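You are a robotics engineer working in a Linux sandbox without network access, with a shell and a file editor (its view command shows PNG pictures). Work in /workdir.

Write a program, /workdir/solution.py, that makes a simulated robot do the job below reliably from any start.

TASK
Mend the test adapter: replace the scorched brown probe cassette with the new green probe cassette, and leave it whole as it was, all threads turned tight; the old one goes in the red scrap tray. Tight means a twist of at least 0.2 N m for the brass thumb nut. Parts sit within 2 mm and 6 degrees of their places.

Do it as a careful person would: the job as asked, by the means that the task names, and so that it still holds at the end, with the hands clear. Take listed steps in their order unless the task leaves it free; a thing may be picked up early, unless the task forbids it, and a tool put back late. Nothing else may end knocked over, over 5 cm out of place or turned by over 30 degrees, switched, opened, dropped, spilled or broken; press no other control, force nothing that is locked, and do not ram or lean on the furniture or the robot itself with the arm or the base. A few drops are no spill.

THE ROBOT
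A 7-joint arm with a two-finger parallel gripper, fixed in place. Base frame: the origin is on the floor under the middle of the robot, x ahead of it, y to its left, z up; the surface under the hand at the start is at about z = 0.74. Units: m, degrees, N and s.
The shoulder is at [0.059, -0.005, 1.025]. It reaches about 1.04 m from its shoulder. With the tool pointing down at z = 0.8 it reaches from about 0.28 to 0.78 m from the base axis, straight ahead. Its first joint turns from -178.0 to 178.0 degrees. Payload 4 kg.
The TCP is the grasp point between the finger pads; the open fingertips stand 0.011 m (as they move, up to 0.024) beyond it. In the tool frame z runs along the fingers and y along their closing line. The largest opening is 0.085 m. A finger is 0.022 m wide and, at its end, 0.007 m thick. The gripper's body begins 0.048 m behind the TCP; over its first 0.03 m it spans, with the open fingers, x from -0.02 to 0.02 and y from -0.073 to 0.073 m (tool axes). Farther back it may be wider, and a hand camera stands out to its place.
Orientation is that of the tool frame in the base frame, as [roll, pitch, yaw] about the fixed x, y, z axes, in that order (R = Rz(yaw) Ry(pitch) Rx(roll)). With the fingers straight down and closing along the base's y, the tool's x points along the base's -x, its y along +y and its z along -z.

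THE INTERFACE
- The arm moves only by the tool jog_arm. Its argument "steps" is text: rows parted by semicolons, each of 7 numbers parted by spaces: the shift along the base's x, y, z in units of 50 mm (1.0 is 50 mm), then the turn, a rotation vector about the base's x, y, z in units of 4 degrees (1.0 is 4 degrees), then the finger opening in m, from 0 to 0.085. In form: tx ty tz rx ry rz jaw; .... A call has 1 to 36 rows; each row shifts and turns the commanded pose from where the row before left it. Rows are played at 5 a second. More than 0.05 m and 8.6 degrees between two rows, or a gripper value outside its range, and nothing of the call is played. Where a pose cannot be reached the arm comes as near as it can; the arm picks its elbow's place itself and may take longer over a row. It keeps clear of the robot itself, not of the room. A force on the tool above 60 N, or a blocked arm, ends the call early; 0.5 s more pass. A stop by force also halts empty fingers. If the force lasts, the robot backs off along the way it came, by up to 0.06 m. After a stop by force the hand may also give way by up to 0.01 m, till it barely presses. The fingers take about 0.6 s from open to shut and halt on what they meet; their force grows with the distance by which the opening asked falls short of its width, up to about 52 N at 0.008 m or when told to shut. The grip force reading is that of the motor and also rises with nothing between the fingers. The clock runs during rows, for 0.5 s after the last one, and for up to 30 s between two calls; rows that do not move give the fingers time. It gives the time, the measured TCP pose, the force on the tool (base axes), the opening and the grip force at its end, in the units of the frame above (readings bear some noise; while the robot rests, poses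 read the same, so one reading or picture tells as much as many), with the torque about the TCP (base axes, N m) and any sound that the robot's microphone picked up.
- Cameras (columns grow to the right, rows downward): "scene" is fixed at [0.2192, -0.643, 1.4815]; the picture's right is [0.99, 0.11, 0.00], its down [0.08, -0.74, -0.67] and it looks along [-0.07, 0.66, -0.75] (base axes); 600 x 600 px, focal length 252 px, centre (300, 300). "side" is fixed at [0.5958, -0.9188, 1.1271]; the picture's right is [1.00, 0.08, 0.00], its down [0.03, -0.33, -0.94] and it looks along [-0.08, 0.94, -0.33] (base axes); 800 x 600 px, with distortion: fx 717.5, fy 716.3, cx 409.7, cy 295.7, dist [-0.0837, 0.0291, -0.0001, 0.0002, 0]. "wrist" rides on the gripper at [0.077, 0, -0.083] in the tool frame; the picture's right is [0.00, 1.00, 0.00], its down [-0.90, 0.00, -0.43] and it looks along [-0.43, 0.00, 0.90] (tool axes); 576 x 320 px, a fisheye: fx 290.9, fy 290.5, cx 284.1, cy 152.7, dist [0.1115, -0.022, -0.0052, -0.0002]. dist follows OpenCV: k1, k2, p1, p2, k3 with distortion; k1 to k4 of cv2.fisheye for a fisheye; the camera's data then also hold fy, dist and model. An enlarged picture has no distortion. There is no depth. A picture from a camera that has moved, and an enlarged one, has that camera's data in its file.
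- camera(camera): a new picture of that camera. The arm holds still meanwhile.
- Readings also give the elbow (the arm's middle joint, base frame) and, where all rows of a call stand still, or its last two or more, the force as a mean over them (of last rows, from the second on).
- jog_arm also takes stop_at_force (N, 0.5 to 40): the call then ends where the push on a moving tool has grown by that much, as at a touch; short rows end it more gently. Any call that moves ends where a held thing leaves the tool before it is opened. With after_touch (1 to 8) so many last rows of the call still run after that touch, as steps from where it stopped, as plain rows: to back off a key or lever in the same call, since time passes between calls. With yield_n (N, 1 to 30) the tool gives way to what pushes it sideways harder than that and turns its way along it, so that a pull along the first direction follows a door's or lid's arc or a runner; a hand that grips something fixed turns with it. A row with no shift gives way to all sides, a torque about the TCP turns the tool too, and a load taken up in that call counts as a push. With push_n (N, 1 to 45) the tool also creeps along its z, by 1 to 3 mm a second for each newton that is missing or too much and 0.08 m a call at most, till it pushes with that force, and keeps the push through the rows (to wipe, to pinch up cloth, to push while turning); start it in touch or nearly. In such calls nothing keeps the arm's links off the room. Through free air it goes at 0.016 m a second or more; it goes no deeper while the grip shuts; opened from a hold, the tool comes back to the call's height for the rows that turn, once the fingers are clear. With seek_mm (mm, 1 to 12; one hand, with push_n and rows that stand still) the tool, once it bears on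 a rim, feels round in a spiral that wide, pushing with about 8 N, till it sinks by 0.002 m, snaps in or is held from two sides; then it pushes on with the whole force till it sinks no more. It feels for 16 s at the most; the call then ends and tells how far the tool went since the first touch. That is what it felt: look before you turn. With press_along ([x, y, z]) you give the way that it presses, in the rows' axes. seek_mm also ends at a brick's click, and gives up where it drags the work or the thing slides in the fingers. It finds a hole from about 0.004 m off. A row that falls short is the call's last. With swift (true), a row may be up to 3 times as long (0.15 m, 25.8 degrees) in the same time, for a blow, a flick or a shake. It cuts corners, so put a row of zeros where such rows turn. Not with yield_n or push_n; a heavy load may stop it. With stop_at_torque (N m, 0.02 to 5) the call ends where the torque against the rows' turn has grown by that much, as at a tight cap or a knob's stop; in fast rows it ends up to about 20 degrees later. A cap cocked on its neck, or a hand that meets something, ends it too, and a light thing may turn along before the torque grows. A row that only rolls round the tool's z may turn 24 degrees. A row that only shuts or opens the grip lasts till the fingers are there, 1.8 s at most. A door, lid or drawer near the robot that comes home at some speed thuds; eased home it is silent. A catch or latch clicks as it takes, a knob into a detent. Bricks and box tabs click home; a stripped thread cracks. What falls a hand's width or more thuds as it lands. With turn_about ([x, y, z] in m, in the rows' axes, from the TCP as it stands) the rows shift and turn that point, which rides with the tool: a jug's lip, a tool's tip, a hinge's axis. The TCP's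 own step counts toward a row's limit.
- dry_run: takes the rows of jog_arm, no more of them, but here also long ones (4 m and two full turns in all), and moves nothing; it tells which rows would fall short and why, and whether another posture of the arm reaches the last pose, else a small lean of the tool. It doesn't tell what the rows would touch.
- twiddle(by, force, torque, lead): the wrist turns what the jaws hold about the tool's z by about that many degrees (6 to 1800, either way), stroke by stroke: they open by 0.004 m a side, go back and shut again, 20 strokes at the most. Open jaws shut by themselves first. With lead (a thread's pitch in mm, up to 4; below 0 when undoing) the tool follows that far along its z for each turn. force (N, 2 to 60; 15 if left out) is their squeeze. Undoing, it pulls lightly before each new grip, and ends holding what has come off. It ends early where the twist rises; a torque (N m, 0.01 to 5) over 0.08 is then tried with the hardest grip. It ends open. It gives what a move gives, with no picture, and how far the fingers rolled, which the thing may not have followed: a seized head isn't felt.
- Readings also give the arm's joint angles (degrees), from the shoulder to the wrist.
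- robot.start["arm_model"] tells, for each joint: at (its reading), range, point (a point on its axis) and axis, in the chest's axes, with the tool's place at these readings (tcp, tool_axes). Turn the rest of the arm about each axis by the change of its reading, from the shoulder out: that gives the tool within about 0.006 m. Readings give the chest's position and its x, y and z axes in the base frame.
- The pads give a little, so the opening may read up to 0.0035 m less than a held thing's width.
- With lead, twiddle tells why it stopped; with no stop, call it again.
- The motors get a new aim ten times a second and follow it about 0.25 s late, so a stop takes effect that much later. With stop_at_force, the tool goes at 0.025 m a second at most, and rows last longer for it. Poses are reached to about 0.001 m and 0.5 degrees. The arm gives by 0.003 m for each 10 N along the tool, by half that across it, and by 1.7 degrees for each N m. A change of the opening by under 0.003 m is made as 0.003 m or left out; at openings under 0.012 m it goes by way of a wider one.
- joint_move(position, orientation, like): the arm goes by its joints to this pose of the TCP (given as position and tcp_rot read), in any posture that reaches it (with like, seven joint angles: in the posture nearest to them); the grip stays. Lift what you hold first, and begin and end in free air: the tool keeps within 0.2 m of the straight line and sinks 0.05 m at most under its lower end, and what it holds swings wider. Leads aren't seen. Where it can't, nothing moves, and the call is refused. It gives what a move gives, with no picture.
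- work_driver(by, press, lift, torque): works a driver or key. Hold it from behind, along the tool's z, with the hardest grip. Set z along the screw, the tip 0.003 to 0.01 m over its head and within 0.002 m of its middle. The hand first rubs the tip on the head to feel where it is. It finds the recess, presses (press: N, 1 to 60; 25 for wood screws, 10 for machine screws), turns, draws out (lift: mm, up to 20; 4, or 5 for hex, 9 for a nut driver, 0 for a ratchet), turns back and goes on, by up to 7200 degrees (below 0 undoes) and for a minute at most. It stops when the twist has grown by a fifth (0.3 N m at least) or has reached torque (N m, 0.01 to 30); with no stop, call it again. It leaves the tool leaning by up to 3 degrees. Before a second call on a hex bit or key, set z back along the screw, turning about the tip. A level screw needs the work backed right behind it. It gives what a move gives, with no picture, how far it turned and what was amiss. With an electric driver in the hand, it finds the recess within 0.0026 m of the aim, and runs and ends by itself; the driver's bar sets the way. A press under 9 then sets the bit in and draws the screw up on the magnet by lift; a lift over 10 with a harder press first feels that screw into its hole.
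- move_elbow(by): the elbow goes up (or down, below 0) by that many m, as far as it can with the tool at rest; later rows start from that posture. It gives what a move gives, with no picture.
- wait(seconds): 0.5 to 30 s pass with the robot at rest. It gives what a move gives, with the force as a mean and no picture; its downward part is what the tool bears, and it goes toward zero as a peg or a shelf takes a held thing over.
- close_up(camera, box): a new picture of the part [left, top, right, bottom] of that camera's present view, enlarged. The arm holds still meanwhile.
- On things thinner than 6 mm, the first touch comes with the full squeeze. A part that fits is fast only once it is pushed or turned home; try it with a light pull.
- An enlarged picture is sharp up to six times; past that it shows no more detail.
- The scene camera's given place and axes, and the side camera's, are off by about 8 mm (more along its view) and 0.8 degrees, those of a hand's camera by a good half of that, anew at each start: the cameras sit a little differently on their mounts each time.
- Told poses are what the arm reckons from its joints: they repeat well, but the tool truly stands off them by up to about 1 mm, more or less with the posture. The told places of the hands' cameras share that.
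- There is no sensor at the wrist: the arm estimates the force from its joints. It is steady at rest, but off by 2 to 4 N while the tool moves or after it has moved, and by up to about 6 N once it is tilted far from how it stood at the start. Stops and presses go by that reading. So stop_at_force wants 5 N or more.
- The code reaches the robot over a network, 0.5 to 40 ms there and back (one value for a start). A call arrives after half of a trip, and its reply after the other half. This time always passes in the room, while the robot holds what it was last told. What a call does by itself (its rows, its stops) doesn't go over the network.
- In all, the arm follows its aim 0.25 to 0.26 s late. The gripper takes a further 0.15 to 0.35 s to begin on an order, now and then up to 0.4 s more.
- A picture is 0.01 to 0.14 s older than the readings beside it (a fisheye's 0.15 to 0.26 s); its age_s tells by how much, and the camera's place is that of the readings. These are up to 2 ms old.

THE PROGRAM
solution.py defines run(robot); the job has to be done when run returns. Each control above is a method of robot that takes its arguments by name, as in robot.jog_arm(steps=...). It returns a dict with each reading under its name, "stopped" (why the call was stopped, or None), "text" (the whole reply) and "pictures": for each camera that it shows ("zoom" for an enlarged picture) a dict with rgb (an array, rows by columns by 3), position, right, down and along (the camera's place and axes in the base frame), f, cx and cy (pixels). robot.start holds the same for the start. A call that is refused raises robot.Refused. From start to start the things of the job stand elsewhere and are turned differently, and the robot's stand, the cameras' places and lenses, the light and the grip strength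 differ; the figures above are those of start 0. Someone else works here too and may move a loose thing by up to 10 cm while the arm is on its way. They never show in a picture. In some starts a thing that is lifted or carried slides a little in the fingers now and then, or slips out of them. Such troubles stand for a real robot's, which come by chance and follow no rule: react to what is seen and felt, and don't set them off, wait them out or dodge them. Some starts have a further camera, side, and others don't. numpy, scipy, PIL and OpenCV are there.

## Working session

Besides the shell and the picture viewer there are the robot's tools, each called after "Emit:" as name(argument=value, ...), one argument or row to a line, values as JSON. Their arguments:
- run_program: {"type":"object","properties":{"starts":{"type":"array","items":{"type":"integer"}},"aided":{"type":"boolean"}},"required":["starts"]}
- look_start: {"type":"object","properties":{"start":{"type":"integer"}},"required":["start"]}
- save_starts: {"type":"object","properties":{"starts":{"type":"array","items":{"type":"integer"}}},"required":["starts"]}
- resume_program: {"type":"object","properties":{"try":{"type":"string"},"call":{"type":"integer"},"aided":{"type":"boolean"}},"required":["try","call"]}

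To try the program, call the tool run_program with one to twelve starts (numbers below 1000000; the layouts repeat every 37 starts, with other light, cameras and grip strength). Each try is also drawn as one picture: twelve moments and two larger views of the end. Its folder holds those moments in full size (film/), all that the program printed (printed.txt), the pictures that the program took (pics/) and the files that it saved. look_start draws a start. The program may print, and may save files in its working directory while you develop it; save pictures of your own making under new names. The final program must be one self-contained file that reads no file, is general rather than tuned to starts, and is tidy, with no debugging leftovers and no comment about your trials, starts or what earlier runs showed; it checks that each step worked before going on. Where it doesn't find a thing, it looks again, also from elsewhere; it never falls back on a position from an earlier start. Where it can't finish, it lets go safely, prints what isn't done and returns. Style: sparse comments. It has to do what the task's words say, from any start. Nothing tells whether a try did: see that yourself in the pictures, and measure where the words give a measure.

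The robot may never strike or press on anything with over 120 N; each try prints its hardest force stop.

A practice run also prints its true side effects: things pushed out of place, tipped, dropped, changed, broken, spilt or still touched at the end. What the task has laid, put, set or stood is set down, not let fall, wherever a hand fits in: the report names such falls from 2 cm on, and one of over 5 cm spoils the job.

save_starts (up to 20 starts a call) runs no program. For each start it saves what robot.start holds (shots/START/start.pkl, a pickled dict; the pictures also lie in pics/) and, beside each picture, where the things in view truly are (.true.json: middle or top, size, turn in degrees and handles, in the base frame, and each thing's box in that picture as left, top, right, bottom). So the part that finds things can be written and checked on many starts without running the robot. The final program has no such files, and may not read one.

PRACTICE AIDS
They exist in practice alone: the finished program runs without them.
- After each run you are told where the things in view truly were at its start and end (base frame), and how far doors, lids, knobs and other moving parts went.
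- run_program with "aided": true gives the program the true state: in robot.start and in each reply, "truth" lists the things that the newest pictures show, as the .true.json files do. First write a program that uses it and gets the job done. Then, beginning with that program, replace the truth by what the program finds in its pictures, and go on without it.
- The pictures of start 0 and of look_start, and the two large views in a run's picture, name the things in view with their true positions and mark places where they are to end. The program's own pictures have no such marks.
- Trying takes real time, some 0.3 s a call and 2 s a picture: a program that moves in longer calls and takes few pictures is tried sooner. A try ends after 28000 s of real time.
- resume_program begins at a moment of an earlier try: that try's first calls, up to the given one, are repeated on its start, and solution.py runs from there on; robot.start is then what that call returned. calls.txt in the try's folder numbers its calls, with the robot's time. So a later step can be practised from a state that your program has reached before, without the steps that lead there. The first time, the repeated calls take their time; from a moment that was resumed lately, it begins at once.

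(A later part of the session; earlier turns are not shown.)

```bash
cd /workdir && cat src/3_view.py src/4_arm.py
```

```text
# ---------------------------------------------------------------- pictures

# Hue from, hue to, least saturation, most saturation, least brightness.
COLOURS = {'table': (166, 201, 0.16, 1, 0.15), 'blue': (204, 240, 0.33, 1, 0.12), 'green': (95, 162, 0.2, 1, 0.12),
           'brass': (38, 80, 0.12, 1, 0.25), 'brown': (13, 38, 0.3, 1, 0.1), 'red': (-20, 13, 0.45, 1, 0.2),
           'grey': (-60, 300, 0, 0.33, 0.25), 'glare': (-60, 300, 0, 0.2, 0.96)}


class View:
    """A picture with its camera; mount corrects the camera's told place."""

    def __init__(self, picture, mount=np.zeros(6), hand=None):
        self.picture, self.mount, self.hand = picture, mount, hand
        u, _, vt = np.linalg.svd(np.array([picture[k] for k in ('right', 'down', 'along')], float).T)
        self.told = pose(picture['position'], u @ vt)
        self.focal = np.array([picture['f'], picture.get('fy', picture['f'])])
        self.centre = np.array([picture['cx'], picture['cy']])
        self.size = np.array(picture['rgb'].shape[1::-1])
        self.rgb = cv2.GaussianBlur(np.asarray(picture['rgb'], np.float32), (0, 0), 0.7)
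        self.hsv = cv2.cvtColor(self.rgb / 255, cv2.COLOR_RGB2HSV)
        self.masks = {}

    @property
    def camera(self):
        return nudged(self.told, self.mount)

    @property
    def eye(self):
        return self.camera[:3, 3]

    def spread(self, angle):
        """A ray's distance from the picture's centre, in focal lengths."""
        k = self.picture.get('dist')
        if self.picture.get('model') == 'fisheye':
            return angle * (1 + sum(c * angle ** (2 * i + 2) for i, c in enumerate(k[:4])))
        r = np.tan(angle)
        return r if k is None else r * (1 + k[0] * r ** 2 + k[1] * r ** 4)

    def project(self, points):
        q = apply(inv(self.camera), np.atleast_2d(points))
        angle = np.minimum(np.arctan2(np.hypot(q[:, 0], q[:, 1]), q[:, 2]), 1.35)
        return unit(q[:, :2]) * self.spread(angle)[:, None] * self.focal + self.centre

    def mask(self, colour):
        if colour not in self.masks:
            h0, h1, s0, s1, v0 = COLOURS[colour]
            h, s, v = wrap(self.hsv[..., 0] - 120) + 120, self.hsv[..., 1], self.hsv[..., 2]
            self.masks[colour] = (h >= h0) & (h <= h1) & (s >= s0) & (s <= s1) & (v >= v0)
            if colour == 'brass':
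                self.masks[colour] |= self.mask('glare')
        return self.masks[colour]

    def sees(self, points, things=()):
        uv = self.project(points)
        seen = ((uv > 3) & (uv < self.size - 4)).all(1)
        for shape, T in [*things, *([self.hand] if self.hand else [])]:
            seen[seen] = ~shape.hides(T, self.eye, points[seen])
        return seen

    def shows(self, colour, points):
        u, v = np.clip(np.round(self.project(points)).astype(int), 0, self.size - 1).T
        return self.mask(colour)[v, u]


class Edges:
    """The visible edges of a shape, with the picture's contrast across each of them."""
    STEP = 0.5

    def __init__(self, view, shape, T, others, span):
        p, t, out, radius, crease = np.split(shape.edges, [3, 6, 9, 10], axis=1)
        ray = unit(p - apply(inv(T), view.eye))
        across = np.cross(t, ray)
        side = unit(across)
        facing = (side * out).sum(1, keepdims=True)
        rim = (np.abs(facing) > 0.707) | ~out.any(1, keepdims=True)
        p = p + radius * np.where(rim, np.where(facing < 0, -side, side), out)
        keep = (rim | (crease > 0))[:, 0] & (np.linalg.norm(across, axis=1) > 0.25)
        keep[keep] = view.sees(apply(T, p[keep]), [(shape, T), *others])
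        self.view, self.points, self.count = view, p[keep], int(keep.sum())
        self.lengthwise = np.abs(t[keep, 0]) > 0.7
        if not self.count:
            return
        self.uv = view.project(apply(T, self.points))
        along = unit(view.project(apply(T, self.points + 1e-4 * t[keep])) - self.uv)
        self.normal = along[:, ::-1] * [1, -1]
        self.offsets = np.arange(-span - 1, span + 1.01, self.STEP)
        grid = self.uv[:, None] + self.offsets[:, None] * self.normal[:, None]
        profile = sum(cv2.remap(view.rgb, (grid + k * along[:, None]).astype(np.float32), None, cv2.INTER_LINEAR,
                                borderMode=cv2.BORDER_REPLICATE) for k in (-1.5, 0, 1.5)) / 3
        change = ndimage.gaussian_filter1d(profile, 1.3, axis=1, order=1) / self.STEP
        change /= ndimage.uniform_filter1d(profile, 21, axis=1) + 40
        self.contrast = np.linalg.norm(change - 0.6 * change.mean(2, keepdims=True), axis=2)

    def displacement(self, T):
        return ((self.view.project(apply(T, self.points)) - self.uv) * self.normal).sum(1)

    def peaks(self):
        c = self.contrast
        crest = (c[:, 1:-1] >= c[:, :-2]) & (c[:, 1:-1] > c[:, 2:])
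        crest &= c[:, 1:-1] > 0.25 * ndimage.maximum_filter1d(c, 13, axis=1)[:, 1:-1]
        return np.pad(crest * np.clip((c[:, 1:-1] - 0.012) / 0.04, 0, 1), ((0, 0), (1, 1)))

    def match(self, span):
        """The offset of the picture's edge from each modelled one, and its weight."""
        peaks, rows = self.peaks(), np.arange(self.count)
        merit = peaks * np.sqrt(self.contrast) * np.exp(-0.5 * (self.offsets / (0.6 * span)) ** 2)
        i = np.clip(merit.argmax(1), 1, len(self.offsets) - 2)
        a, b, c = (self.contrast[rows, i + k] for k in (-1, 0, 1))
        fine = np.clip(0.5 * (a - c) / np.minimum(a - 2 * b + c, -1e-9), -1, 1)
        return self.offsets[i] + fine * self.STEP, peaks[rows, i]


STEPS = np.array([1e-4] * 3 + [0.05] * 3)

# How far a pose is expected to stray along and about its own axes.
FREE = np.array([0.01, 0.01, 0.01, 10, 10, 10])
LEVEL = np.array([0.005, 0.005, 1e-5, 0.001, 0.001, 3])
STILL = np.array([0.0005, 0.0005, 0.0005, 1, 1, 1])
AXIAL = np.array([0.0001, 0.0001, 0.003, 0.1, 0.1, 0.1])


def solve(residual, steps, slack, sofar, weight, scale):
    """One robust least-squares step."""
    r0 = residual(np.zeros(len(steps)))
    J = np.array([(residual(d) - r0) / d.sum() for d in np.diag(steps)]).T
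    x = np.zeros(len(steps))
    for k in (2, 1.5, 1, 1):
        w = 0.5 * weight / (1 + ((r0 + J @ x) / (k * scale)) ** 2) ** 2
        x = np.linalg.solve(J.T @ (J * w[:, None]) + np.diag(slack ** -2.0), -J.T @ (w * r0) - sofar / slack ** 2)
    return x


def slide(view, shape, T, others, reach):
    """The level shift and turn that lays most modelled edges on edges of the picture."""
    per_m = view.focal[0] / np.linalg.norm(T[:3, 3] - view.eye)
    e = Edges(view, shape, T, others, min(80, int(2 * reach * per_m) + 3))
    if e.count < 10:
        return T

    def moved(d):
        return shifted(swung(T, np.degrees(2 * d[2] / shape.size[0]) * Z, T[:3, 3]), (d[0], d[1], 0))

    grain = max(reach / 9, 1 / per_m)
    near = ndimage.gaussian_filter1d(e.peaks(), 1.2 * grain * per_m, axis=1)
    J = np.array([e.displacement(moved(d)) / 1e-4 for d in 1e-4 * np.eye(3)])
    shifts = np.arange(-round(reach / grain), round(reach / grain) + 1) * grain
    turns = shifts[np.abs(shifts) <= min(0.7 * reach, 0.1 * abs(shape.size[0] - shape.size[1]) + 1e-9)]
    trials = np.array(np.meshgrid(shifts, shifts, turns)).reshape(3, -1).T
    index = np.clip(np.round((trials @ J - e.offsets[0]) / e.STEP).astype(int), 0, len(e.offsets) - 1)
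    merit = near[np.arange(e.count), index].sum(1) * (1 - 0.03 * np.linalg.norm(trials, axis=1) / reach)
    return moved(trials[merit.argmax()])


def fit(views, shape, T, others, slack, spans=(6, 4, 3, 2)):
    """Refines a pose on the pictures' edges."""
    sofar = np.zeros(6)
    for span in spans:
        sets = [e for e in (Edges(v, shape, T, others, span) for v in views) if e.count]
        if not sets:
            break
        offset, weight = np.concatenate([e.match(span) for e in sets], axis=1)
        d = solve(lambda d: np.concatenate([e.displacement(nudged(T, d)) for e in sets]) - offset,
                  STEPS, slack, sofar, weight, 0.4 * span)
        T, sofar = nudged(T, d), sofar + d
    return T


def agreement(view, shape, T, others):
    """How well the picture bears the pose out, up to 1: the share of edges found, less any lack of colour."""
    e = Edges(view, shape, T, others, 2)
    if e.count < max(15, 0.1 * len(shape.edges)):
        return 0.0
    offset, weight = e.match(2)
    spots = apply(T, shape.spots)
    spots = spots[view.sees(spots, [(shape, T), *others])]
    colour = (view.shows(shape.colour, spots) | view.shows('glare', spots)).mean() if len(spots) else 0.5
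    found = (np.abs(offset) < 1.3) & (weight > 0.2)
    groups = [g for g in (found[e.lengthwise], found[~e.lengthwise]) if len(g)]
    return np.average([g.mean() for g in groups], weights=[min(len(g), 20) for g in groups]) - max(0, 0.5 - colour)


def slide_all(views, shape, T, others, reach):
    """Slides the pose in each view, and takes the place where their sight lines meet."""
    slid = [slide(view, shape, T, others, reach) for view in views]
    across = [np.eye(3) - np.outer(ray, ray) for ray in (unit(S[:3, 3] - v.eye) for S, v in zip(slid, views))]
    miss = sum(A @ (S[:3, 3] - slid[0][:3, 3]) for A, S in zip(across, slid))
    return shifted(slid[0], np.linalg.solve(sum(across) + 0.01 * np.eye(3), miss))


def best_fit(views, shape, guesses, others, slack, reach=0.0, enough=0.85):
    """The best agreement that one of the guesses comes to, and its pose."""
    best = (-1.0, None)
    for T in guesses:
        T = fit(views, shape, slide_all(views, shape, T, others, reach) if reach else T, others, slack)
        score = np.mean([agreement(view, shape, T, others) for view in views])
        if score > best[0]:
            best = (score, T)
        if score >= enough:
            break
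    return best


def grid(middle, extent, cell, z):
    ticks = np.arange(-round(extent / cell), round(extent / cell) + 1) * cell
    x, y = np.meshgrid(middle[0] + ticks, middle[1] + ticks, indexing='ij')
    return np.dstack([x, y, np.full(x.shape, z)])


def patches(views, shape, middle, extent, levels):
    """Level poses at which the views show a patch of the shape's colour and outline, the clearest first."""
    cell, stencils, found = 0.003, {}, []
    below = grid((0, 0), 0.6 * shape.size[0] + 0.01, cell, -0.001)
    for yaw in range(0, 180, 6 if shape.size[0] > shape.size[1] else 180):
        inside = shape.hides(flat((0, 0, 0), yaw), 10 * Z, below.reshape(-1, 3)).reshape(below.shape[:2])
        ring = ndimage.binary_dilation(inside, iterations=4) & ~inside
        stencils[yaw] = np.float32(inside / inside.sum() - ring / ring.sum())
    for level in levels:
        plane = grid(middle, extent, cell, level + shape.size[2] / 2)
        points = plane.reshape(-1, 3)
        seen = np.array([view.sees(points) for view in views])
        shown = seen & [view.shows(shape.colour, points) for view in views]
        share = np.float32(shown.sum(0) / np.maximum(seen.sum(0), 1)).reshape(plane.shape[:2])
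        scores = np.array([cv2.filter2D(share, -1, s, borderType=cv2.BORDER_CONSTANT) for s in stencils.values()])
        best = scores.max(0)
        for i, j in np.argwhere((best > 0.25) & (best == ndimage.maximum_filter(best, 9))):
            found.append((best[i, j], flat(at(plane[i, j], level), list(stencils)[scores[:, i, j].argmax()])))
    distinct = []
    for _, T in sorted(found, key=lambda f: -f[0]):
        if all(aside(T, other) > shape.size[0] for other in distinct):
            distinct.append(T)
    return distinct


def find_mount(views, shape, seeming, T):
    """The wrist camera's mount and the shape's pose on the table that explain all the views.

    A turn of the camera about the tool's z is hard to tell from a turn of the shape, so it gets little slack.
    """
    tool_axes = views[0].told[:3, :3].T @ views[0].hand[1][:3, :3]
    slack = np.r_[LEVEL * (4, 4, 1, 1, 1, 4), 0.008, 0.008, 0.008, 0.8, 0.8, 0.04]
    sofar = np.zeros(12)
    for scales in ((100, 30, 10, 3), (1.5,), (0.8,), (0.8,)):
        sets = [Edges(view, shape, S, [], 3) for view, S in zip(views, seeming)]
        offset, weight = np.concatenate([e.match(3) for e in sets], axis=1)

        def residual(d):
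            for view in views:
                view.mount = ((sofar + d)[6:].reshape(2, 3) @ tool_axes.T).ravel()
            return np.concatenate([e.displacement(nudged(T, d)) for e in sets]) - offset

        for scale in scales:
            d = solve(residual, np.r_[STEPS, STEPS], slack, sofar, weight, scale)
            T, sofar = nudged(T, d), sofar + d
        residual(np.zeros(12))
        seeming = [fit([view], shape, T, [], FREE, (4, 3)) for view in views]
    return views[0].mount, T

# ---------------------------------------------------------------- the arm

OPEN, CLEAR = 0.085, TABLE + 0.095
RESOLUTION = np.array([0.0007] * 3 + [0.35] * 3)


class Arm:
    """The tool's measured pose T and commanded pose aim.

    It moves in polar terms round the first joint: radius, azimuth, height, roll, and leans about two axes.
    """

    def __init__(self, robot):
        model = robot.start['arm_model']
        base, shoulder, _, elbow, _, wrist, _ = np.array(model['point'])
        self.robot, self.jaw, self.load = robot, OPEN, np.zeros((0, 3))
        self.shoulder = at(base, shoulder[2]) + robot.start['chest position']
        self.upper, self.fore, self.hand = np.linalg.norm([elbow - shoulder, wrist - elbow, model['tcp'] - wrist], axis=1)
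        self.read(robot.start)
        self.aim, self.fence = self.T, np.zeros((2, 0))

    def read(self, reply):
        self.T = pose(reply['position'], Rotation.from_euler('xyz', reply['tcp_rot'], degrees=True).as_matrix())
        self.opening, self.joints = reply['gripper_width'], reply['joint angles']
        return reply['stopped'] or ''

    def bearing(self, p):
        """The radius and azimuth of a point, or of an array of them."""
        x, y = p[..., 0] - self.shoulder[0], p[..., 1] - self.shoulder[1]
        return np.hypot(x, y), np.degrees(np.arctan2(y, x))

    def polar(self, T):
        radius, azimuth = self.bearing(T[:3, 3])
        R = turn(-azimuth * Z) @ T[:3, :3]
        lean = unit(np.cross(-Z, R[:, 2])) * between(-Z, R[:, 2])
        return np.array([radius, azimuth, T[2, 3], yaw_of(turn(-lean) @ R), lean[0], lean[1]])

    def posed(self, radius, azimuth, z, roll=0, sideways=0, inward=0):
        R = turn(azimuth * Z) @ turn((sideways, inward, 0)) @ turn(roll * Z) @ turn(180 * X)
        return pose(at(self.shoulder, z) + radius * heading(azimuth), R)

    def reaches(self, T):
        to_wrist = apply(T, -self.hand * Z) - self.shoulder
        d = np.linalg.norm(to_wrist)
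        if not 0.28 < d < self.upper + self.fore - 0.006 or np.hypot(*to_wrist[:2]) < 0.2:
            return False
        bend = np.degrees(np.arccos((d * d + self.fore ** 2 - self.upper ** 2) / (2 * d * self.fore)))
        return between(turn(bend * unit(np.cross(Z, to_wrist))) @ unit(to_wrist), T[:3, 2]) < 108

    def headroom(self, T):
        """How far the hand and its load are over everything on the table."""
        return apply(T, np.r_[HAND_HULL, self.load])[:, 2].min() - CLEAR

    def aloft(self, T):
        """The pose raised clear of the things, and drawn in as far as the reach needs."""
        T = shifted(T, max(0, -self.headroom(T)) * Z)
        inward = -0.003 * heading(self.bearing(T[:3, 3])[1])
        return next((P for P in (shifted(T, k * inward) for k in range(12)) if self.reaches(P)), T)

    def play(self, steps, force=None):
        """Plays the steps and comes to rest. Tells whether they ran without a touch."""
        guard = {'stop_at_force': force} if force else {}
        rows = [' '.join('%.5f' % v for v in (*row[:3] / 0.05, *row[3:] / 4, self.jaw))
                for row in (*steps, np.zeros(6), np.zeros(6))]
        for i in range(0, len(rows), 36):
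            stopped = self.read(self.robot.jog_arm(steps='; '.join(rows[i:i + 36]), **guard))
            if force and 'as much as was asked' in stopped:
                return False
            if stopped:
                self.aim = self.T
                raise Trouble(stopped)
        return True

    def steps_to(self, T, pace, high):
        a, b = self.polar(self.aim), self.polar(T)
        a[3] = self.joints[6] + wrap(a[3] - self.joints[6])
        if abs(wrap(b[3] - a[3])) < 5:
            b[3] = a[3] + wrap(b[3] - a[3])
        count = 1 + int(abs(b[3] - a[3]) / 20)
        while True:
            way = [self.posed(*c) for c in np.linspace(a, b, count + 1)[1:-1]]
            way = [self.aim, *(map(self.aloft, way) if high else way), T]
            steps = [step(A, B) for A, B in zip(way, way[1:])]
            excess = (np.linalg.norm(np.reshape(steps, (-1, 2, 3)), axis=2) / (pace, 8)).max()
            if excess <= 1 or count > 150:
                return steps
            count = int(np.ceil(count * excess))

    def go(self, T, pace=0.03, force=None, high=False):
        arrived = self.play(self.steps_to(T, pace, high), force)
        way = step(self.aim, T)
        if not arrived:
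            way *= step(self.aim, self.T)[:3] @ way[:3] / max(way[:3] @ way[:3], 1e-6)
        self.aim = pose(self.aim[:3, 3] + way[:3], turn(way[3:]) @ self.aim[:3, :3])
        return arrived

    def settle(self):
        """Corrects what the tool is off its aim by, as far as the arm's resolution allows."""
        corrections = np.zeros(6)
        for _ in range(3):
            error = step(self.T, self.aim)
            error[np.abs(error) < RESOLUTION] = 0
            if not error.any() or np.abs(error / RESOLUTION).max() > 15:
                break
            self.play([error])
            corrections += error
        if apart(self.T, self.aim) > 0.002:
            self.play([-corrections / 4] * 4)
            self.go(self.T)
            raise Trouble('the arm does not get there')

    def creep(self, T, pace=0.004, force=8):
        """Goes toward T till something is in the way, which a second push must confirm. Tells whether it arrived."""
        for k in range(8):
            before = self.T
            if self.go(T, pace, force):
                return True
            if k and apart(before, self.T) < 0.0008:
                break
        return False

    def rise(self):
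        if self.headroom(self.aim) < -0.002 and not self.creep(self.aloft(self.aim), 0.005, 12):
            raise Trouble('the hand is caught')

    def travel(self, T, jaw=None):
        """Goes up, round on the near side of the fence, and gently down."""
        self.rise()
        if jaw is not None and not len(self.load):
            self.jaw = jaw
        a, b = self.polar(self.aim), self.polar(self.aloft(T))
        radii, azimuths = self.fence
        safe = max(0.42, radii[(azimuths - a[1]) * (azimuths - b[1]) <= 0].min(initial=1))
        for end in (a, b) if abs(a[1] - b[1]) > 6 else ():
            if end[0] > safe + 0.005:
                self.go(self.aloft(self.posed(safe, *end[1:])), high=True)
        self.go(self.aloft(T), high=True)
        self.settle()
        if apart(self.aim, T) > 0.001 and not self.creep(T, 0.005, 10):
            raise Trouble('something is in the way')

    def grip(self, jaw):
        self.jaw = jaw
        self.play([np.zeros(6)])

    def home(self, azimuth):
        p = self.posed(0.42, azimuth, TABLE + 0.31)[:3, 3]
        self.read(self.robot.joint_move(position=p.tolist(), orientation=[180, 0, float(azimuth)],
                                        like=[float(azimuth), 15, 0, 90, 0, 75, 0]))
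        self.aim = self.T

    def twiddle(self, by, torque):
        stopped = self.read(self.robot.twiddle(by=float(np.clip(by, -1800, 1800)), force=15, torque=torque, lead=float(np.sign(by) * PITCH * 1000)))
        self.aim, self.jaw = self.T, 0 if 'still held' in stopped else min(OPEN, self.opening)
        return stopped
```

```bash
cd /workdir && cat src/5_bench.py
```

```text
# ---------------------------------------------------------------- the bench

LEVELS = TABLE + np.arange(0, 0.08, 0.01)


class Bench:
    """What is known of the things, and the looking that tells it.

    Each thing's place is kept relative to what bears it: the table, the adapter, the tray or the hand.
    """

    def __init__(self, arm):
        self.arm, self.mount, self.lost = arm, np.zeros(6), set()
        self.places = {name: ('adapter', SEATS[name]) for name in ('old', 'frame', *NUTS)}
        cells = grid(arm.shoulder, 1.1, 0.01, TABLE)
        self.cells, self.radii = cells, arm.bearing(cells)[0]
        self.bare, self.ever_bare, self.open = np.zeros((3, *self.radii.shape), bool)
        self.azimuth, self.surveyed = 0.0, False

    def where(self, name):
        if name in ('table', 'hand'):
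            return self.arm.T if name == 'hand' else np.eye(4)
        bearer, T = self.places[name]
        return self.where(bearer) @ T

    def put(self, name, T, bearer='table'):
        self.places[name] = (bearer, inv(self.where(bearer)) @ T)
        self.lost.discard(name)
        self.arm.load = apply(self.places[name][1], SHAPES[name].hull) if bearer == 'hand' else self.arm.load
        if not self.on('hand'):
            self.arm.load = np.zeros((0, 3))

    def lose(self, name):
        self.put(name, self.where(name) if name in self.places else self.arm.T)
        self.lost.add(name)

    def on(self, bearer):
        return [name for name, place in self.places.items() if place[0] == bearer]

    def known(self):
        placed = {'table', 'hand', *self.places} - self.lost
        return [name for name, (bearer, _) in self.places.items() if name in placed and bearer in placed]

    def others(self, *names):
        return [(SHAPES[name], self.where(name)) for name in self.known() if name not in names]

    def rise_of(self, name):
        """How far a part on the adapter stands over its seat."""
        return self.places[name][1][2, 3] - SEATS[name][2, 3]

    def cell(self, points):
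        index = np.round((points[..., :2] - self.cells[0, 0, :2]) / 0.01).astype(int)
        return tuple(np.clip(index, 0, len(self.cells) - 1).T)

    # Choosing a pose for the hand

    def choose(self, options, allowed=lambda T, *rest: True):
        """The best of the options (cost, tool pose, ...) that is within reach and allowed, less its cost."""
        ranked = []
        for cost, T, *rest in options:
            _, _, _, roll, *lean = self.arm.polar(T)
            if abs(roll) < 150 and self.arm.reaches(T) and self.arm.reaches(shifted(T, 0.03 * Z)):
                unknown = 1 - self.open[self.cell(apply(T, HAND_HULL))].mean()
                ranked.append((cost + (roll / 120) ** 2 + np.hypot(*lean) / 10 + 20 * unknown, len(ranked), T, *rest))
        for _, _, *option in sorted(ranked):
            if allowed(*option):
                return option
        raise Trouble('no way to reach it')

    # Pictures

    def look(self, wide=False):
        robot, arm = self.arm.robot, self.arm
        if wide:
            picture = robot.camera(camera='wrist')['pictures']['wrist']
        else:
            picture = robot.close_up(camera='wrist', box=[124, 0, 444, 320])['pictures']['zoom']
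        view = View(picture, self.mount, (hand_shape(arm.opening, 0.0015, False), arm.T))
        if wide:
            self.chart(view)
        return view

    def chart(self, view):
        """Notes where the table is bare. Its open part takes in the things, but nothing as big as the leaflet."""
        points, distance = self.cells.reshape(-1, 3), ndimage.distance_transform_edt
        seen = ndimage.binary_erosion(view.sees(points, self.others()).reshape(self.bare.shape), np.ones((3, 3)))
        self.bare[seen] = view.shows('table', self.cells[seen])
        self.ever_bare |= ndimage.binary_opening(self.bare)
        self.open = (distance(distance(~self.ever_bare) <= 10) > 10) | (self.radii < 0.45)
        self.arm.fence = self.arm.bearing(self.cells[distance(self.open) < 11])

    def view_of(self, p, rolls=(0,), distance=0.09, wide=False):
        """A picture with the fingers aimed at a point."""
        radius, azimuth = self.arm.bearing(p)

        def options():
            for roll, lean in product(rolls, range(0, 50, 5)):
                T = self.arm.posed(radius, azimuth, p[2], roll, 0, -lean)
                T = shifted(T, -distance * T[:3, 2])
                yield 0, shifted(T, max(0, -self.arm.headroom(T)) * T[:3, 2] / T[2, 2])

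        self.arm.travel(self.choose(options())[0], OPEN)
        return self.look(wide)

    def overview(self, azimuths, lean=35):
        views = []
        for azimuth in azimuths:
            self.arm.travel(self.arm.posed(0.45, self.azimuth + azimuth, TABLE + 0.33, 0, 0, -lean), OPEN)
            views.append(self.look(wide=True))
        return views

    # Measuring things near where they should be

    def track(self, name, view, least=0.55):
        """Measures a thing anew; tells whether the view shows it about where it was."""
        if name == 'adapter':
            parts = [part for part in self.on('adapter') if part not in NUTS]
            shape, others = assembly_shape(parts), self.others(name, *parts)
        else:
            shape, others = SHAPES[name], self.others(name)
        T, bearer = self.where(name), self.places[name][0]
        if bearer == 'adapter':
            guesses = [T] + [shifted(SEATS[name], k * 0.002 * Z) for k in range(5)] * (name in NUTS)
            guesses[1:] = [self.where('adapter') @ seat for seat in guesses[1:]]
            score, T = best_fit([view], shape, guesses, others, AXIAL, enough=0.75)
        else:
            score, T = best_fit([view], shape, [T], others, LEVEL if abs(T[2, 2]) > 0.999 else STILL, 0.012)
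        if score >= least:
            self.put(name, T, bearer)
        return score >= least

    def confirm(self, name, view, least=0.5):
        """Measures a thing and what bears it; one that does not show counts as lost."""
        for thing in (self.places[name][0], name):
            if thing in SHAPES and not self.track(thing, view, least):
                self.lose(thing)
                raise Trouble(f'the {LABELS[thing]} is not where it should be')

    def feel(self, view):
        """Measures how the held thing sits between the pads; tells by how much it has shifted there."""
        name, = self.on('hand')
        T = self.where(name)
        waist = apply(T, SHAPES[name].waist * Z)
        slips = product((0, 0.003, 0.006, 0.009), (0, 5, -5, 12, -12, 20, -20))
        guesses = [shifted(swung(T, angle * T[:3, 1], waist), -drop * Z) for drop, angle in slips]
        slack = np.array([0.0005, 0.0005, 0.002, 0.2, 0.5, 0.2] if name in NUTS else [0.003, 0.0005, 0.003, 0.5, 4, 0.5])
        score, held = best_fit([view], SHAPES[name], guesses, self.others(name), slack, enough=0.6)
        if score < 0.3:
            raise Trouble(f'the {LABELS[name]} does not show in the fingers')
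        self.put(name, held, 'hand')
        return apart(held, T)

    def locate(self, name):
        if name in self.lost or not self.track(name, self.view_of(self.where(name)[:3, 3], (-40, 0, 40), 0.12)):
            self.search(name)

    # Searching

    def sightings(self, name, views, middle, extent, levels=LEVELS):
        """Rough poses on the open table at which the views may show the thing."""
        if name == 'adapter' and 'frame' in self.on('adapter'):
            found = [at_height(T, TABLE) for T in patches(views, SHAPES['frame'], middle, extent, [TABLE + FRAME_SEAT])]
        else:
            found = patches(views, SHAPES[name], middle, extent, [TABLE] if name in ('adapter', 'tray') else levels)
        twins = [self.where(other) for other in NUTS if name in NUTS and other != name and other in self.known()]
        return [T for T in found if self.open[self.cell(T[:3, 3])] and all(aside(T, twin) > 0.02 for twin in twins)]

    def search(self, name):
        """Looks for a thing round its last place, then all over the table."""
        self.lose(name)
        last = at(self.where(name)[:3, 3], TABLE + 0.02)
        middle = self.arm.posed(0.55, self.azimuth, TABLE)[:3, 3]
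        for scan, about, extent in (
                (lambda: [self.view_of(last, (roll,), 0.2, True) for roll in (-50, 50)], last, 0.25),
                (lambda: self.overview((-30, 0, 30)), middle, 0.5),
                (lambda: self.overview((60, 20, -20, -60), 25), middle, 0.7)):
            if any(self.recognise(name, T) for T in self.sightings(name, scan(), about, extent)[:3]):
                return
        raise Trouble(f'the {LABELS[name]} is not to be seen')

    def recognise(self, name, rough):
        """Looks at a sighting from two sides, and works out how the thing lies there."""
        parts = [part for part in self.on(name) if name == 'adapter']
        shape, others = assembly_shape(parts) if name == 'adapter' else SHAPES[name], self.others(name)
        middle = apply(rough, shape.size[2] / 2 * Z)
        try:
            views = [self.view_of(middle, (roll, roll * 0.7), 0.06 + 0.5 * shape.size[0]) for roll in (-80, 80)]
        except Trouble:
            return False
        extent = 0.05 + shape.size[0] / 2
        spots = [T for levels in (LEVELS, [TABLE]) for T in self.sightings(name, views, middle, extent, levels)[:1]]
        lift = pose(shape.size[2] / 2 * Z)
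        guesses = [T @ lift @ pose(R=turn(tilt)) @ inv(lift) for tilt in TILTS[name] for T in spots]
        score, T = best_fit(views, shape, guesses, others, FREE, 0.012, 0.8)
        if score < 0.4:
            return False
        if between(T[:3, 2] * np.sign(T[2, 2]), Z) < (10 if name in NUTS else 2):
            level = TABLE if abs(shape.lowest(T) - TABLE) < 0.004 else None
            R = axes(unit(at(T[:3, 1], 0)), np.sign(T[2, 2]) * Z)
            T = shape.resting(R, apply(T, shape.size[2] / 2 * Z), level) if level else pose(T[:3, 3], R)
            T = fit(views, shape, T, others, LEVEL)
        if T[:3, 0] @ self.where(name)[:3, 0] < 0:
            T = T @ flat((0, 0, 0), 180)
        self.put(name, T, self.bearer_of(name, T))
        return True

    def bearer_of(self, name, T):
        if name in SEATS and 'adapter' in self.known():
            seat = self.where('adapter') @ SEATS[name]
            square = name in NUTS or abs(wrap(yaw_of(T) - yaw_of(seat), 180)) < 3
            if aside(T, seat) < 0.002 and tilt_of(T) < 3 and square and T[2, 3] - seat[2, 3] < 0.002 + THREAD * (name in NUTS):
                return 'adapter'
        if name == 'old' and 'tray' in self.known():
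            if (np.abs(apply(inv(self.where('tray')) @ T, SHAPES[name].hull)) < (0.075, 0.055, 0.045)).all():
                return 'tray'
        return 'table'

    def survey(self):
        """Finds the table and the things on it, and measures the wrist camera's mount on the adapter."""
        arm = self.arm
        for name in ('adapter', 'new', 'tray'):
            self.lose(name)
        for picture in arm.robot.start['pictures'].values():
            self.chart(View(picture))
        near = self.cells[self.ever_bare & (self.radii < 0.7)]
        self.azimuth = np.median(arm.bearing(near if len(near) else arm.T[:3, 3])[1])
        arm.rise()
        arm.home(self.azimuth)
        middle = arm.posed(0.55, self.azimuth, TABLE)[:3, 3]
        for azimuths, lean in (((0, -30, 30), 35), ((60, 20, -20, -60), 25)):
            views = self.overview(azimuths, lean)
            if any(self.calibrate(T) for T in self.sightings('adapter', views, middle, 0.6)[:2]):
                break
        else:
            raise Trouble('the test adapter is not to be seen')
        for view in views:
            view.mount = self.mount
        for name in ('new', 'tray'):
            for T in self.sightings(name, views, middle, 0.6, [TABLE])[:1]:
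                self.put(name, T)
        self.surveyed = True

    def calibrate(self, rough):
        parts = self.on('adapter')
        shape = assembly_shape(parts)
        top = apply(rough, NUT_SEAT * Z)
        along = 0.06 * rough[:3, 0]
        views, seeming, self.mount = [], [], np.zeros(6)
        for offset, rolls, distance in ((0, (0,), 0.13), (along, (-100, -70), 0.09), (-along, (100, 70), 0.09), (0, (40,), 0.2)):
            view = self.view_of(top + offset, rolls, distance)
            guesses = [at_height(T, TABLE + dz) for dz in (0, 0.006, -0.006, 0.012, -0.012)
                       for T in patches([view], SHAPES['frame'], top, 0.1, [TABLE + FRAME_SEAT + dz])[:1]]
            score, T = best_fit([view], shape, seeming[:1] + guesses, [], FREE, 0.015, 0.75)
            if score > 0.5:
                views.append(view)
                seeming.append(T if T[:3, 0] @ rough[:3, 0] > 0 else T @ flat((0, 0, 0), 180))
        if len(views) < 3:
            return False
        mount, T = find_mount(views, shape, seeming, flat(at(seeming[0][:3, 3], TABLE), yaw_of(seeming[0])))
        if min(agreement(view, shape, T, []) for view in views) < 0.6:
            return False
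        self.mount = mount
        self.put('adapter', T)
        return True
```

```bash
cd /workdir && cat src/6_job.py; cat tail.py
```

```text
# ---------------------------------------------------------------- the job

class Job:
    def __init__(self, robot):
        self.arm = Arm(robot)
        self.bench = Bench(self.arm)
        self.tight, self.dragged, self.checked = set(), np.zeros(3), False

    # Picking up

    def has_room(self, T, opening, *but):
        """Whether the hand is clear at T, and on its way there along the fingers."""
        hand = hand_shape(opening)
        near = [(shape, P) for shape, P in self.bench.others(*but) if aside(T, P) < 0.35]
        return hand.lowest(T) > TABLE + 0.0015 and all(
            hand.gap(T @ pose(-back * Z), shape, P) > 0.0008 for back in (0, 0.02, 0.05) for shape, P in near)

    def backed(self, T):
        """The pose drawn back along the fingers till all is clear."""
        return T @ pose(max(0, -self.arm.headroom(T)) / T[2, 2] * Z)

    def grasps(self, name):
        shape, P = SHAPES[name], self.bench.where(name)
        width, up = shape.size[1], P[:3, 2]
        if name not in NUTS:
            across = (P[:3, 1], -P[:3, 1])
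        elif abs(up[2]) > 0.98:
            across = map(heading, range(0, 360, 15))
        else:
            across = [k * unit(np.cross(Z, up)) for k in (-1, 1)]
        on_stud = name in NUTS and self.seated(name)
        pitches = (0,) if on_stud else range(-50, 51, 5)
        rolls = (0,) if name in NUTS else (0, 5, -5, 9, -9, 13, -13)
        tips = list(product((-0.011, 0.011), (-width / 2 - 0.007, width / 2 + 0.007), (fingertip(width),)))
        for y, pitch, roll in product(across, pitches, rolls):
            R = axes(y, -Z) @ turn(pitch * Y) @ turn(roll * X)
            T = pose(apply(P, shape.waist * Z), R) @ pose((shape.bite - fingertip(width)) * Z)
            askew = between(R[:, 2], -up)
            if askew < 60:
                T = shifted(T, up * max(0, 0.002 - apply(inv(P) @ T, tips)[:, 2].min()))
            T = shifted(T, Z * max(0, TABLE + 0.002 - apply(T, tips)[:, 2].min()))
            for higher, spare in product((0, 0.003), (0.022, 0.010)):
                yield askew / 8 + abs(roll) / 3 + 700 * higher - 100 * spare, shifted(T, higher * Z), width + spare

    def approach(self, name):
        """Brings the open fingers round a thing."""
        arm, bench = self.arm, self.bench
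        width = SHAPES[name].size[1]
        T, opening = bench.choose(self.grasps(name),
                                  lambda T, opening: self.has_room(T, opening) and self.has_room(T, width, name))
        grip = inv(bench.where(name)) @ T
        arm.travel(self.backed(T), opening)
        bench.confirm(name, bench.look())
        T = bench.where(name) @ grip
        arm.go(self.backed(T))
        if not arm.creep(T):
            bench.lose(name)
            raise Trouble(f'the fingers do not get round the {LABELS[name]}')
        arm.settle()

    def shut_on(self, name):
        arm, bench = self.arm, self.bench
        before = bench.where(name)
        if not bench.track(name, bench.look(), 0.3) or aside(before, bench.where(name)) > 0.003:
            bench.lose(name)
            raise Trouble(f'the {LABELS[name]} is not between the fingers')
        arm.grip(0)
        if abs(arm.opening - SHAPES[name].size[1]) > 0.004:
            bench.lose(name)
            raise Trouble(f'the fingers missed the {LABELS[name]}')

    def lift(self, name, P):
        """Lifts the gripped thing from P, gently. If it does not come, lets go of it and tells so."""
        arm, bench, shape = self.arm, self.bench, SHAPES[name]
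        start, aim, place = arm.T, arm.aim, bench.places[name]
        y = start[:3, 1] * (1 if name in NUTS else np.sign(start[:3, 1] @ P[:3, 1]))
        waist = apply(P, shape.waist * Z)
        bench.put(name, pose(waist - y * (y @ (waist - start[:3, 3])), axes(y, P[:3, 2])) @ pose(-shape.waist * Z), 'hand')
        if arm.creep(shifted(aim, 0.028 * Z), 0.003):
            arm.rise()
            bench.feel(bench.look())
            return True
        arm.creep(aim)
        arm.grip(shape.size[1] + 0.02)
        bench.put(name, bench.where(place[0]) @ place[1], place[0])
        return False

    def take(self, name):
        if name in NUTS and self.seated(name):
            return self.unscrew(name)
        self.approach(name)
        self.shut_on(name)
        if not self.lift(name, self.bench.where(name)):
            self.bench.lose(name)
            raise Trouble(f'the {LABELS[name]} is stuck')

    # Setting down

    def tool_for(self, name, P):
        return P @ inv(self.bench.places[name][1])

    def lower(self, T):
        """Lowers the held thing till it bears; tells how far over T that was."""
        self.arm.creep(shifted(T, -0.006 * Z), 0.002, 7)
        return self.arm.T[2, 3] - T[2, 3]

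    def release(self, name, P, bearer):
        """Lets go of a thing that is to lie at P, backs off, and sees that it does."""
        arm, bench = self.arm, self.bench
        arm.grip(SHAPES[name].size[1] + 0.012)
        bench.put(name, P, bearer)
        arm.creep(self.backed(arm.aim), 0.005, 12)
        arm.grip(OPEN)
        bench.confirm(name, bench.look())

    def free_spot(self, name):
        bench, arm = self.bench, self.arm
        bare = bench.bare.copy()
        for shape, P in bench.others(name):
            bare &= shape.distance(flat(at(P[:3, 3], TABLE), yaw_of(P)), bench.cells.reshape(-1, 3)).reshape(bare.shape) > 0.008
        room = ndimage.distance_transform_edt(bare) * 0.01 - SHAPES[name].size[0] / 2
        cost = (np.linalg.norm(bench.cells - at(arm.T[:3, 3], TABLE), axis=2) + 5 * np.maximum(0, 0.075 - room)
                + 3 * np.maximum(0, np.abs(bench.radii - 0.52) - 0.08) + 10 * (room < 0.025))
        if cost.min() > 10:
            raise Trouble('there is no free place on the table')
        return bench.cells.reshape(-1, 3)[cost.argmin()]

    def park(self, name):
        """Sets the held thing on a free place of the table, as near upright as the grip allows."""
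        arm, bench, shape = self.arm, self.bench, SHAPES[name]

        def options(spot):
            sideways = [arm.bearing(spot)[1] + k * 90 for k in (-1, 1)]
            for tilt in (0, 90, 180) if name in NUTS else (0, 180):
                for yaw in sideways if tilt == 90 else range(0, 360, 15):
                    for spin in (0, 180) if tilt == 90 else (0,):
                        P = shape.resting(turn(yaw * Z) @ turn(tilt * Y) @ turn(spin * Z), spot, TABLE)
                        yield tilt / 10, self.tool_for(name, P), P

        for _ in range(4):
            spot = self.free_spot(name)
            T, P = bench.choose(options(spot), lambda T, P: T[2, 2] < -0.5 and self.has_room(T, shape.size[1] + 0.012, name))
            arm.travel(self.backed(T))
            bench.look(wide=True)
            around = np.linalg.norm(bench.cells - spot, axis=2) < shape.size[0] / 2 + 0.025
            if bench.bare[around].all():
                arm.travel(shifted(T, 0.012 * Z))
                if self.lower(T) < 0.008:
                    return self.release(name, P, 'table')
                bench.bare[around] = False
        raise Trouble('there is no free place on the table')

    def seat(self, name):
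        arm, bench = self.arm, self.bench
        seat = shifted(SEATS[name], THREAD * Z * (name in NUTS))
        entry = (DECK + 0.008 if name == 'new' else STUD_TIP) + 0.004 - seat[2, 3]
        turns = [(0, a) for a in range(0, 360, 15)] if name in NUTS else [(0, 0), (3 * (name == 'frame'), 180)]

        def tool(seat):
            return self.tool_for(name, bench.where('adapter') @ seat)

        seats = [(cost, seat @ flat((0, 0, 0), angle)) for cost, angle in turns]
        _, seat = bench.choose([(cost, tool(seat), seat) for cost, seat in seats],
                               lambda T, _: T[2, 2] < -0.97 and self.has_room(T, SHAPES[name].size[1] + 0.012, name))
        arm.travel(arm.aloft(tool(seat)))
        bench.confirm('adapter', bench.look())
        for _ in range(3):
            arm.creep(shifted(tool(seat), entry * Z))
            view = bench.look()
            bench.confirm('adapter', view, 0.4)
            if bench.feel(view) > 0.002 and name in NUTS:
                raise Trouble('the nut has shifted in the fingers')
            arm.go(shifted(tool(seat), entry * Z))
            arm.settle()
            if self.lower(tool(seat)) < 0.002:
                return self.release(name, bench.where('adapter') @ seat @ inv(pose(R=seat[:3, :3])), 'adapter')
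        raise Trouble(f'the {LABELS[name]} does not go into its seat')

    def scrap(self):
        arm, bench, shape = self.arm, self.bench, SHAPES['old']

        def options():
            tray = bench.where('tray')
            tangent = heading(arm.bearing(tray[:3, 3])[1] + 90)
            for along, yaw, lean in product((0, 0.015, -0.015), (0, 180), range(0, 21, 2)):
                R = turn(yaw_of(tray) * Z + yaw * Z)
                P = shape.resting(turn(-lean * tangent) @ R, apply(tray, along * X), TABLE + 0.004)
                yield 20 * abs(along) + lean / 5, self.tool_for('old', P), pose(at(P[:3, 3], TABLE + 0.004), R)

        def plan():
            return bench.choose(options(), lambda T, _: self.has_room(T, shape.size[1] + 0.012, 'old'))

        bench.locate('tray')
        self.take('old')
        arm.travel(arm.aloft(plan()[0]))
        bench.confirm('tray', bench.look(wide=True))
        T, P = plan()
        arm.travel(shifted(T, 0.03 * Z))
        if self.lower(T) > 0.006:
            bench.lose('tray')
            raise Trouble('the brown cassette does not go into the tray')
        self.release('old', P, 'tray')

    # The nuts

    def unscrew(self, name):
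        arm, bench = self.arm, self.bench
        self.tight.discard(name)
        for rounds in range(8):
            self.approach(name)
            left = THREAD - bench.rise_of(name)
            if left < 0.0005 + 0.0004 * max(0, rounds - 2):
                self.shut_on(name)
                if self.lift(name, bench.where(name)):
                    return
            grip = inv(arm.T) @ bench.where(name)
            if 'still held' in arm.twiddle(-360 * (max(left, 0) / PITCH + 0.75), 1.0):
                arm.grip(0)
                if self.lift(name, arm.T @ grip):
                    return
            self.leave(name)
        raise Trouble('the thumb nut does not come off')

    def leave(self, name):
        """Backs off a nut that has been turned, taking its new height from the hand's."""
        arm, bench = self.arm, self.bench
        shape = SHAPES[name]
        height = arm.T[2, 3] - (shape.waist - shape.bite + fingertip(shape.size[1])) - TABLE - NUT_SEAT
        bench.put(name, bench.where('adapter') @ shifted(SEATS[name], np.clip(height, 0, THREAD) * Z), 'adapter')
        arm.grip(shape.size[1] + 0.022)
        arm.rise()

    def tighten(self, name):
        """Turns the nut till it has taken the torque twice running and is seen to be down on the frame."""
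        firm = 0
        for _ in range(8):
            self.approach(name)
            if firm and self.bench.rise_of(name) > 0.002:
                break
            firm = firm + 1 if 'rose to the torque' in self.arm.twiddle(1800, TIGHT) else 0
            self.leave(name)
            if firm == 2:
                return self.tight.add(name)
        self.unscrew(name)
        raise Trouble('the thumb nut does not run down')

    # Sliding the adapter, where a nut stands too far out for the hand to be upright over it

    def within_reach(self, adapter):
        studs = [self.arm.bearing(apply(adapter, k * STUD_X * X)) for k in (-1, 1)]
        return all(self.arm.reaches(self.arm.posed(radius + 0.012, azimuth, CLEAR + 0.025)) for radius, azimuth in studs)

    def way_is_free(self, way):
        bench = self.bench
        others = bench.others('adapter', *bench.on('adapter'))
        return all(SHAPES['adapter'].gap(shifted(bench.where('adapter'), k * way), shape, P) > 0.008
                   for k in (0.5, 1) for shape, P in others)

    def drag(self, way):
        arm, bench = self.arm, self.bench
        self.approach('frame')
        self.shut_on('frame')
        adapter, start = bench.where('adapter'), arm.T
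        try:
            arm.go(shifted(arm.aim, way + 0.005 * unit(way)), 0.003)
            arm.go(arm.T, 0.003)
        finally:
            moved = at(arm.T[:3, 3] - start[:3, 3], 0)
            bench.put('adapter', shifted(adapter, moved))
            self.dragged += moved
        arm.grip(OPEN)
        arm.creep(self.backed(arm.aim), 0.005, 12)
        bench.locate('adapter')

    def draw_near(self):
        adapter = self.bench.where('adapter')
        azimuth = self.arm.bearing(adapter[:3, 3])[1]
        for length, angle in product(np.arange(0.015, 0.16, 0.005), (0, 20, -20, 40, -40, 60, -60)):
            way = -length * heading(azimuth + angle)
            if self.within_reach(shifted(adapter, way - 0.005 * unit(way))) and self.way_is_free(way):
                return self.drag(way)
        raise Trouble('the test adapter cannot be brought within reach')

    def push_back(self):
        if not self.way_is_free(-self.dragged):
            raise Trouble('something stands where the test adapter stood')
        self.drag(-self.dragged)

    # The order of the work

    def seated(self, name):
        return name in self.bench.on('adapter')

    def laid_aside(self, name):
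        P = self.bench.where(name)
        return name in self.bench.on('table') and P[2, 3] < TABLE + (0.02 if name in NUTS else 0.003)

    def take_off(self, name):
        self.take(name)
        self.park(name)

    def put_on(self, name):
        self.take(name)
        self.seat(name)

    def check(self):
        bench = self.bench
        for name in ('old', *NUTS):
            bench.confirm(name, bench.view_of(bench.where(name)[:3, 3], (-40, 0, 40), 0.07))
        self.tight = {name for name in self.tight if bench.rise_of(name) < 0.002}
        self.checked = len(self.tight) == 2

    def to_do(self):
        """The steps that are still open, in their order."""
        bench = self.bench
        if not bench.surveyed:
            yield 'find the things and mend the adapter', bench.survey
            return
        for name in sorted(bench.lost):
            yield f'find the {LABELS[name]}', partial(bench.search, name)
        if self.seated('frame') and len(self.tight) < 2 and not self.within_reach(bench.where('adapter')):
            yield 'bring the adapter within reach', self.draw_near
        for which, name in zip(('first', 'second'), NUTS):
            if not (self.seated('new') and self.seated('frame') or self.laid_aside(name)):
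                yield f'take off the {which} nut', partial(self.take_off, name)
        if not (self.seated('new') or self.laid_aside('frame')):
            yield 'take off the frame', partial(self.take_off, 'frame')
        if 'old' not in bench.on('tray'):
            yield 'put the brown cassette in the tray', self.scrap
        for name in ('new', 'frame'):
            if not self.seated(name):
                yield f'put the {LABELS[name]} in place', partial(self.put_on, name)
        for which, name in zip(('first', 'second'), NUTS):
            if not self.seated(name):
                yield f'put on the {which} nut', partial(self.put_on, name)
            if name not in self.tight:
                yield f'tighten the {which} nut', partial(self.tighten, name)
        if np.linalg.norm(self.dragged) > 0.015:
            yield 'slide the adapter back', self.push_back
        if not self.checked:
            yield 'check the work', self.check

    def free_hand(self):
        """Sets down whatever is still held, and lifts the hand clear."""
        arm, bench = self.arm, self.bench
        arm.read(arm.robot.wait(seconds=0.5))
        for name in bench.on('hand'):
            if arm.opening > 0.005:
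                return self.park(name)
            bench.lose(name)
        arm.grip(min(OPEN, arm.opening + 0.012))
        arm.rise()

    def let_go(self):
        """The last resort: lowers what is held onto whatever lies beneath."""
        arm = self.arm
        for name in self.bench.on('hand'):
            arm.creep(at_height(arm.aim, TABLE), 0.003)
            arm.grip(min(OPEN, arm.opening + 0.012))
            self.bench.lose(name)
        arm.rise()

    def attempt(self, action):
        try:
            action()
            return True
        except (Trouble, self.arm.robot.Refused) as trouble:
            print(f'Trouble: {trouble}.')
            return False

    def work(self):
        tries = Counter()
        for text, action in iter(lambda: next(self.to_do(), None), None):
            tries[text] += 1
            if tries[text] > 10:
                break
            if not self.attempt(action):
                any(self.attempt(way_out) for way_out in (self.free_hand, self.free_hand, self.let_go))
        self.attempt(partial(self.arm.travel, self.arm.posed(0.42, self.bench.azimuth, TABLE + 0.28), OPEN))
        left = [text for text, _ in self.to_do()]
        print('Not done: ' + '; '.join(left) + '.' if left else 'Done.')


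def run(robot):
    Job(robot).work()


# ======== development logging ========
import time as _time, pickle as _pickle, traceback as _tb
_LOG = open('log.txt', 'w')
_depth = [0]
_TRUTH = {}
_SHOTS = []
_NAMES = {'grey test adapter': 'adapter', 'green probe cassette': 'new', 'blue clamping frame': 'frame',
          'scorched brown probe cassette': 'old', 'red scrap tray': 'tray', 'brass thumb nut': 'nut'}
def _log(*a): print('  ' * _depth[0] + ' '.join(str(x) for x in a), file=_LOG, flush=True)
def _f(x):
    if isinstance(x, np.ndarray) and x.shape == (4, 4):
        return '<%.4f %.4f %.4f y%.1f t%.1f>' % (*x[:3, 3], yaw_of(x), tilt_of(x) if x[2, 2] > 0 else tilt_of(x) - 180 - 0 * 1)
    if isinstance(x, np.ndarray): return str(np.round(x, 4).tolist()) if x.size < 8 else 'arr'
    if isinstance(x, (list, tuple)): return '[' + ' '.join(_f(y) for y in x[:6]) + ']'
    if isinstance(x, float): return '%.4g' % x
    if isinstance(x, View): return 'v%s' % getattr(x, 'n', '')
    if isinstance(x, (str, int, bool, type(None), np.bool_)): return str(x)
    return '.'
def _wrap(cls, name, enter=True):
    f = getattr(cls, name)
    def g(self, *a, **k):
        t = _time.time()
        if enter: _log('>', name, *map(_f, a))
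        _depth[0] += 1
        try:
            r = f(self, *a, **k)
        except Exception as e:
            _depth[0] -= 1; _log('!', name, repr(e)); raise
        _depth[0] -= 1
        if r is not None or not enter: _log('<', name, *(() if enter else map(_f, a)), '=', _f(r), '(%.1fs)' % (_time.time() - t))
        return r
    setattr(cls, name, g)
for _n in 'approach shut_on lift take lower release park seat scrap unscrew tighten drag take_off put_on check free_hand let_go'.split(): _wrap(Job, _n)
for _n in 'search recognise survey calibrate'.split(): _wrap(Bench, _n)
for _n in 'choose sightings feel'.split(): _wrap(Bench, _n, False)
_wrap(Job, 'free_spot', False)
_bf = best_fit
def best_fit(views, shape, guesses, others, slack, *a, **k):
    t = _time.time(); r = _bf(views, shape, guesses, others, slack, *a, **k)
    d = '' if r[1] is None else np.round((r[1][:3, 3] - guesses[0][:3, 3]) * 1e3, 1).tolist()
    _log('fit', _f(views), shape.colour, 'n', len(guesses), 'score %.2f' % r[0], _f(r[1]), 'd', d, '(%.1fs)' % (_time.time() - t))
    _SHOTS.append(('fit', [v.n for v in views], shape, guesses, others, slack, a, k, r))
    return r
_fm = find_mount
def find_mount(views, shape, *a):
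    r = _fm(views, shape, *a); _log('mount', _f(r), [round(agreement(v, shape, r[1], []), 2) for v in views]); return r
_look = Bench.look
_VIEWS = []
def _look2(self, wide=False):
    v = _look(self, wide); v.n = len(_VIEWS)
    _VIEWS.append(dict(pic={**v.picture, 'rgb': cv2.imencode('.png', v.picture['rgb'])[1]}, mount=self.mount, w=self.arm.opening, T=self.arm.T, things={n: self.where(n) for n in self.known()}, truth=dict(_TRUTH)))
    return v
Bench.look = _look2
class _Proxy:
    def __init__(s, robot): s.r = robot; s.start = robot.start; s.Refused = robot.Refused
    def __getattr__(s, name):
        def call(**k):
            r = getattr(s.r, name)(**k)
            known = {'stopped', 'text', 'time', 'position', 'tcp_rot', 'force', 'torque', 'gripper_width', 'finger_force', 'joint angles', 'elbow', 'chest position', 'chest axes', 'truth', 'pictures', "joints allow a turn about the tool's z of", 'mean force'}
            extra = {q: v for q, v in r.items() if q not in known and not q.startswith('stopped in')}
            kk = {q: (v.count(';') + 1 if q == 'steps' else v) for q, v in k.items() if q not in ('camera', 'box')}
            if 'position' in r: _log('.', name, *[_f(v) for v in kk.values()], 't', r['time'], r['position'], r['tcp_rot'], 'F', r['force'], 'w', r['gripper_width'], 'J7', r['joint angles'][6], (r['stopped'] or '').replace('the force on the tool changed by as much as was asked', 'TOUCH').split('; the commanded')[0], extra or '')
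            else: _log('.', name, 'v%d' % len(_VIEWS))
            T = {}
            for t in r.get('truth', []):
                if t['name'] in _NAMES and 'centre' in t: T.setdefault(_NAMES[t['name']], []).append((t['centre'], t['yaw'], t.get('tilt')))
            for n, v in T.items():
                if _TRUTH.get(n) != v: _log('    TRUTH', n, v)
            _TRUTH.update(T)
            return r
        return call
_run = run
def run(robot):
    t = _time.time()
    try: _run(_Proxy(robot))
    except Exception:
        _log(_tb.format_exc()); print(_tb.format_exc()[-700:])
    print('real %.0f s, %d views' % (_time.time() - t, len(_VIEWS)))
    _pickle.dump((_VIEWS, [(s[0], s[1], s[2].__dict__, s[3], [(o.__dict__, P) for o, P in s[4]], *s[5:]) for s in _SHOTS]), open('shots.pkl', 'wb'))
```

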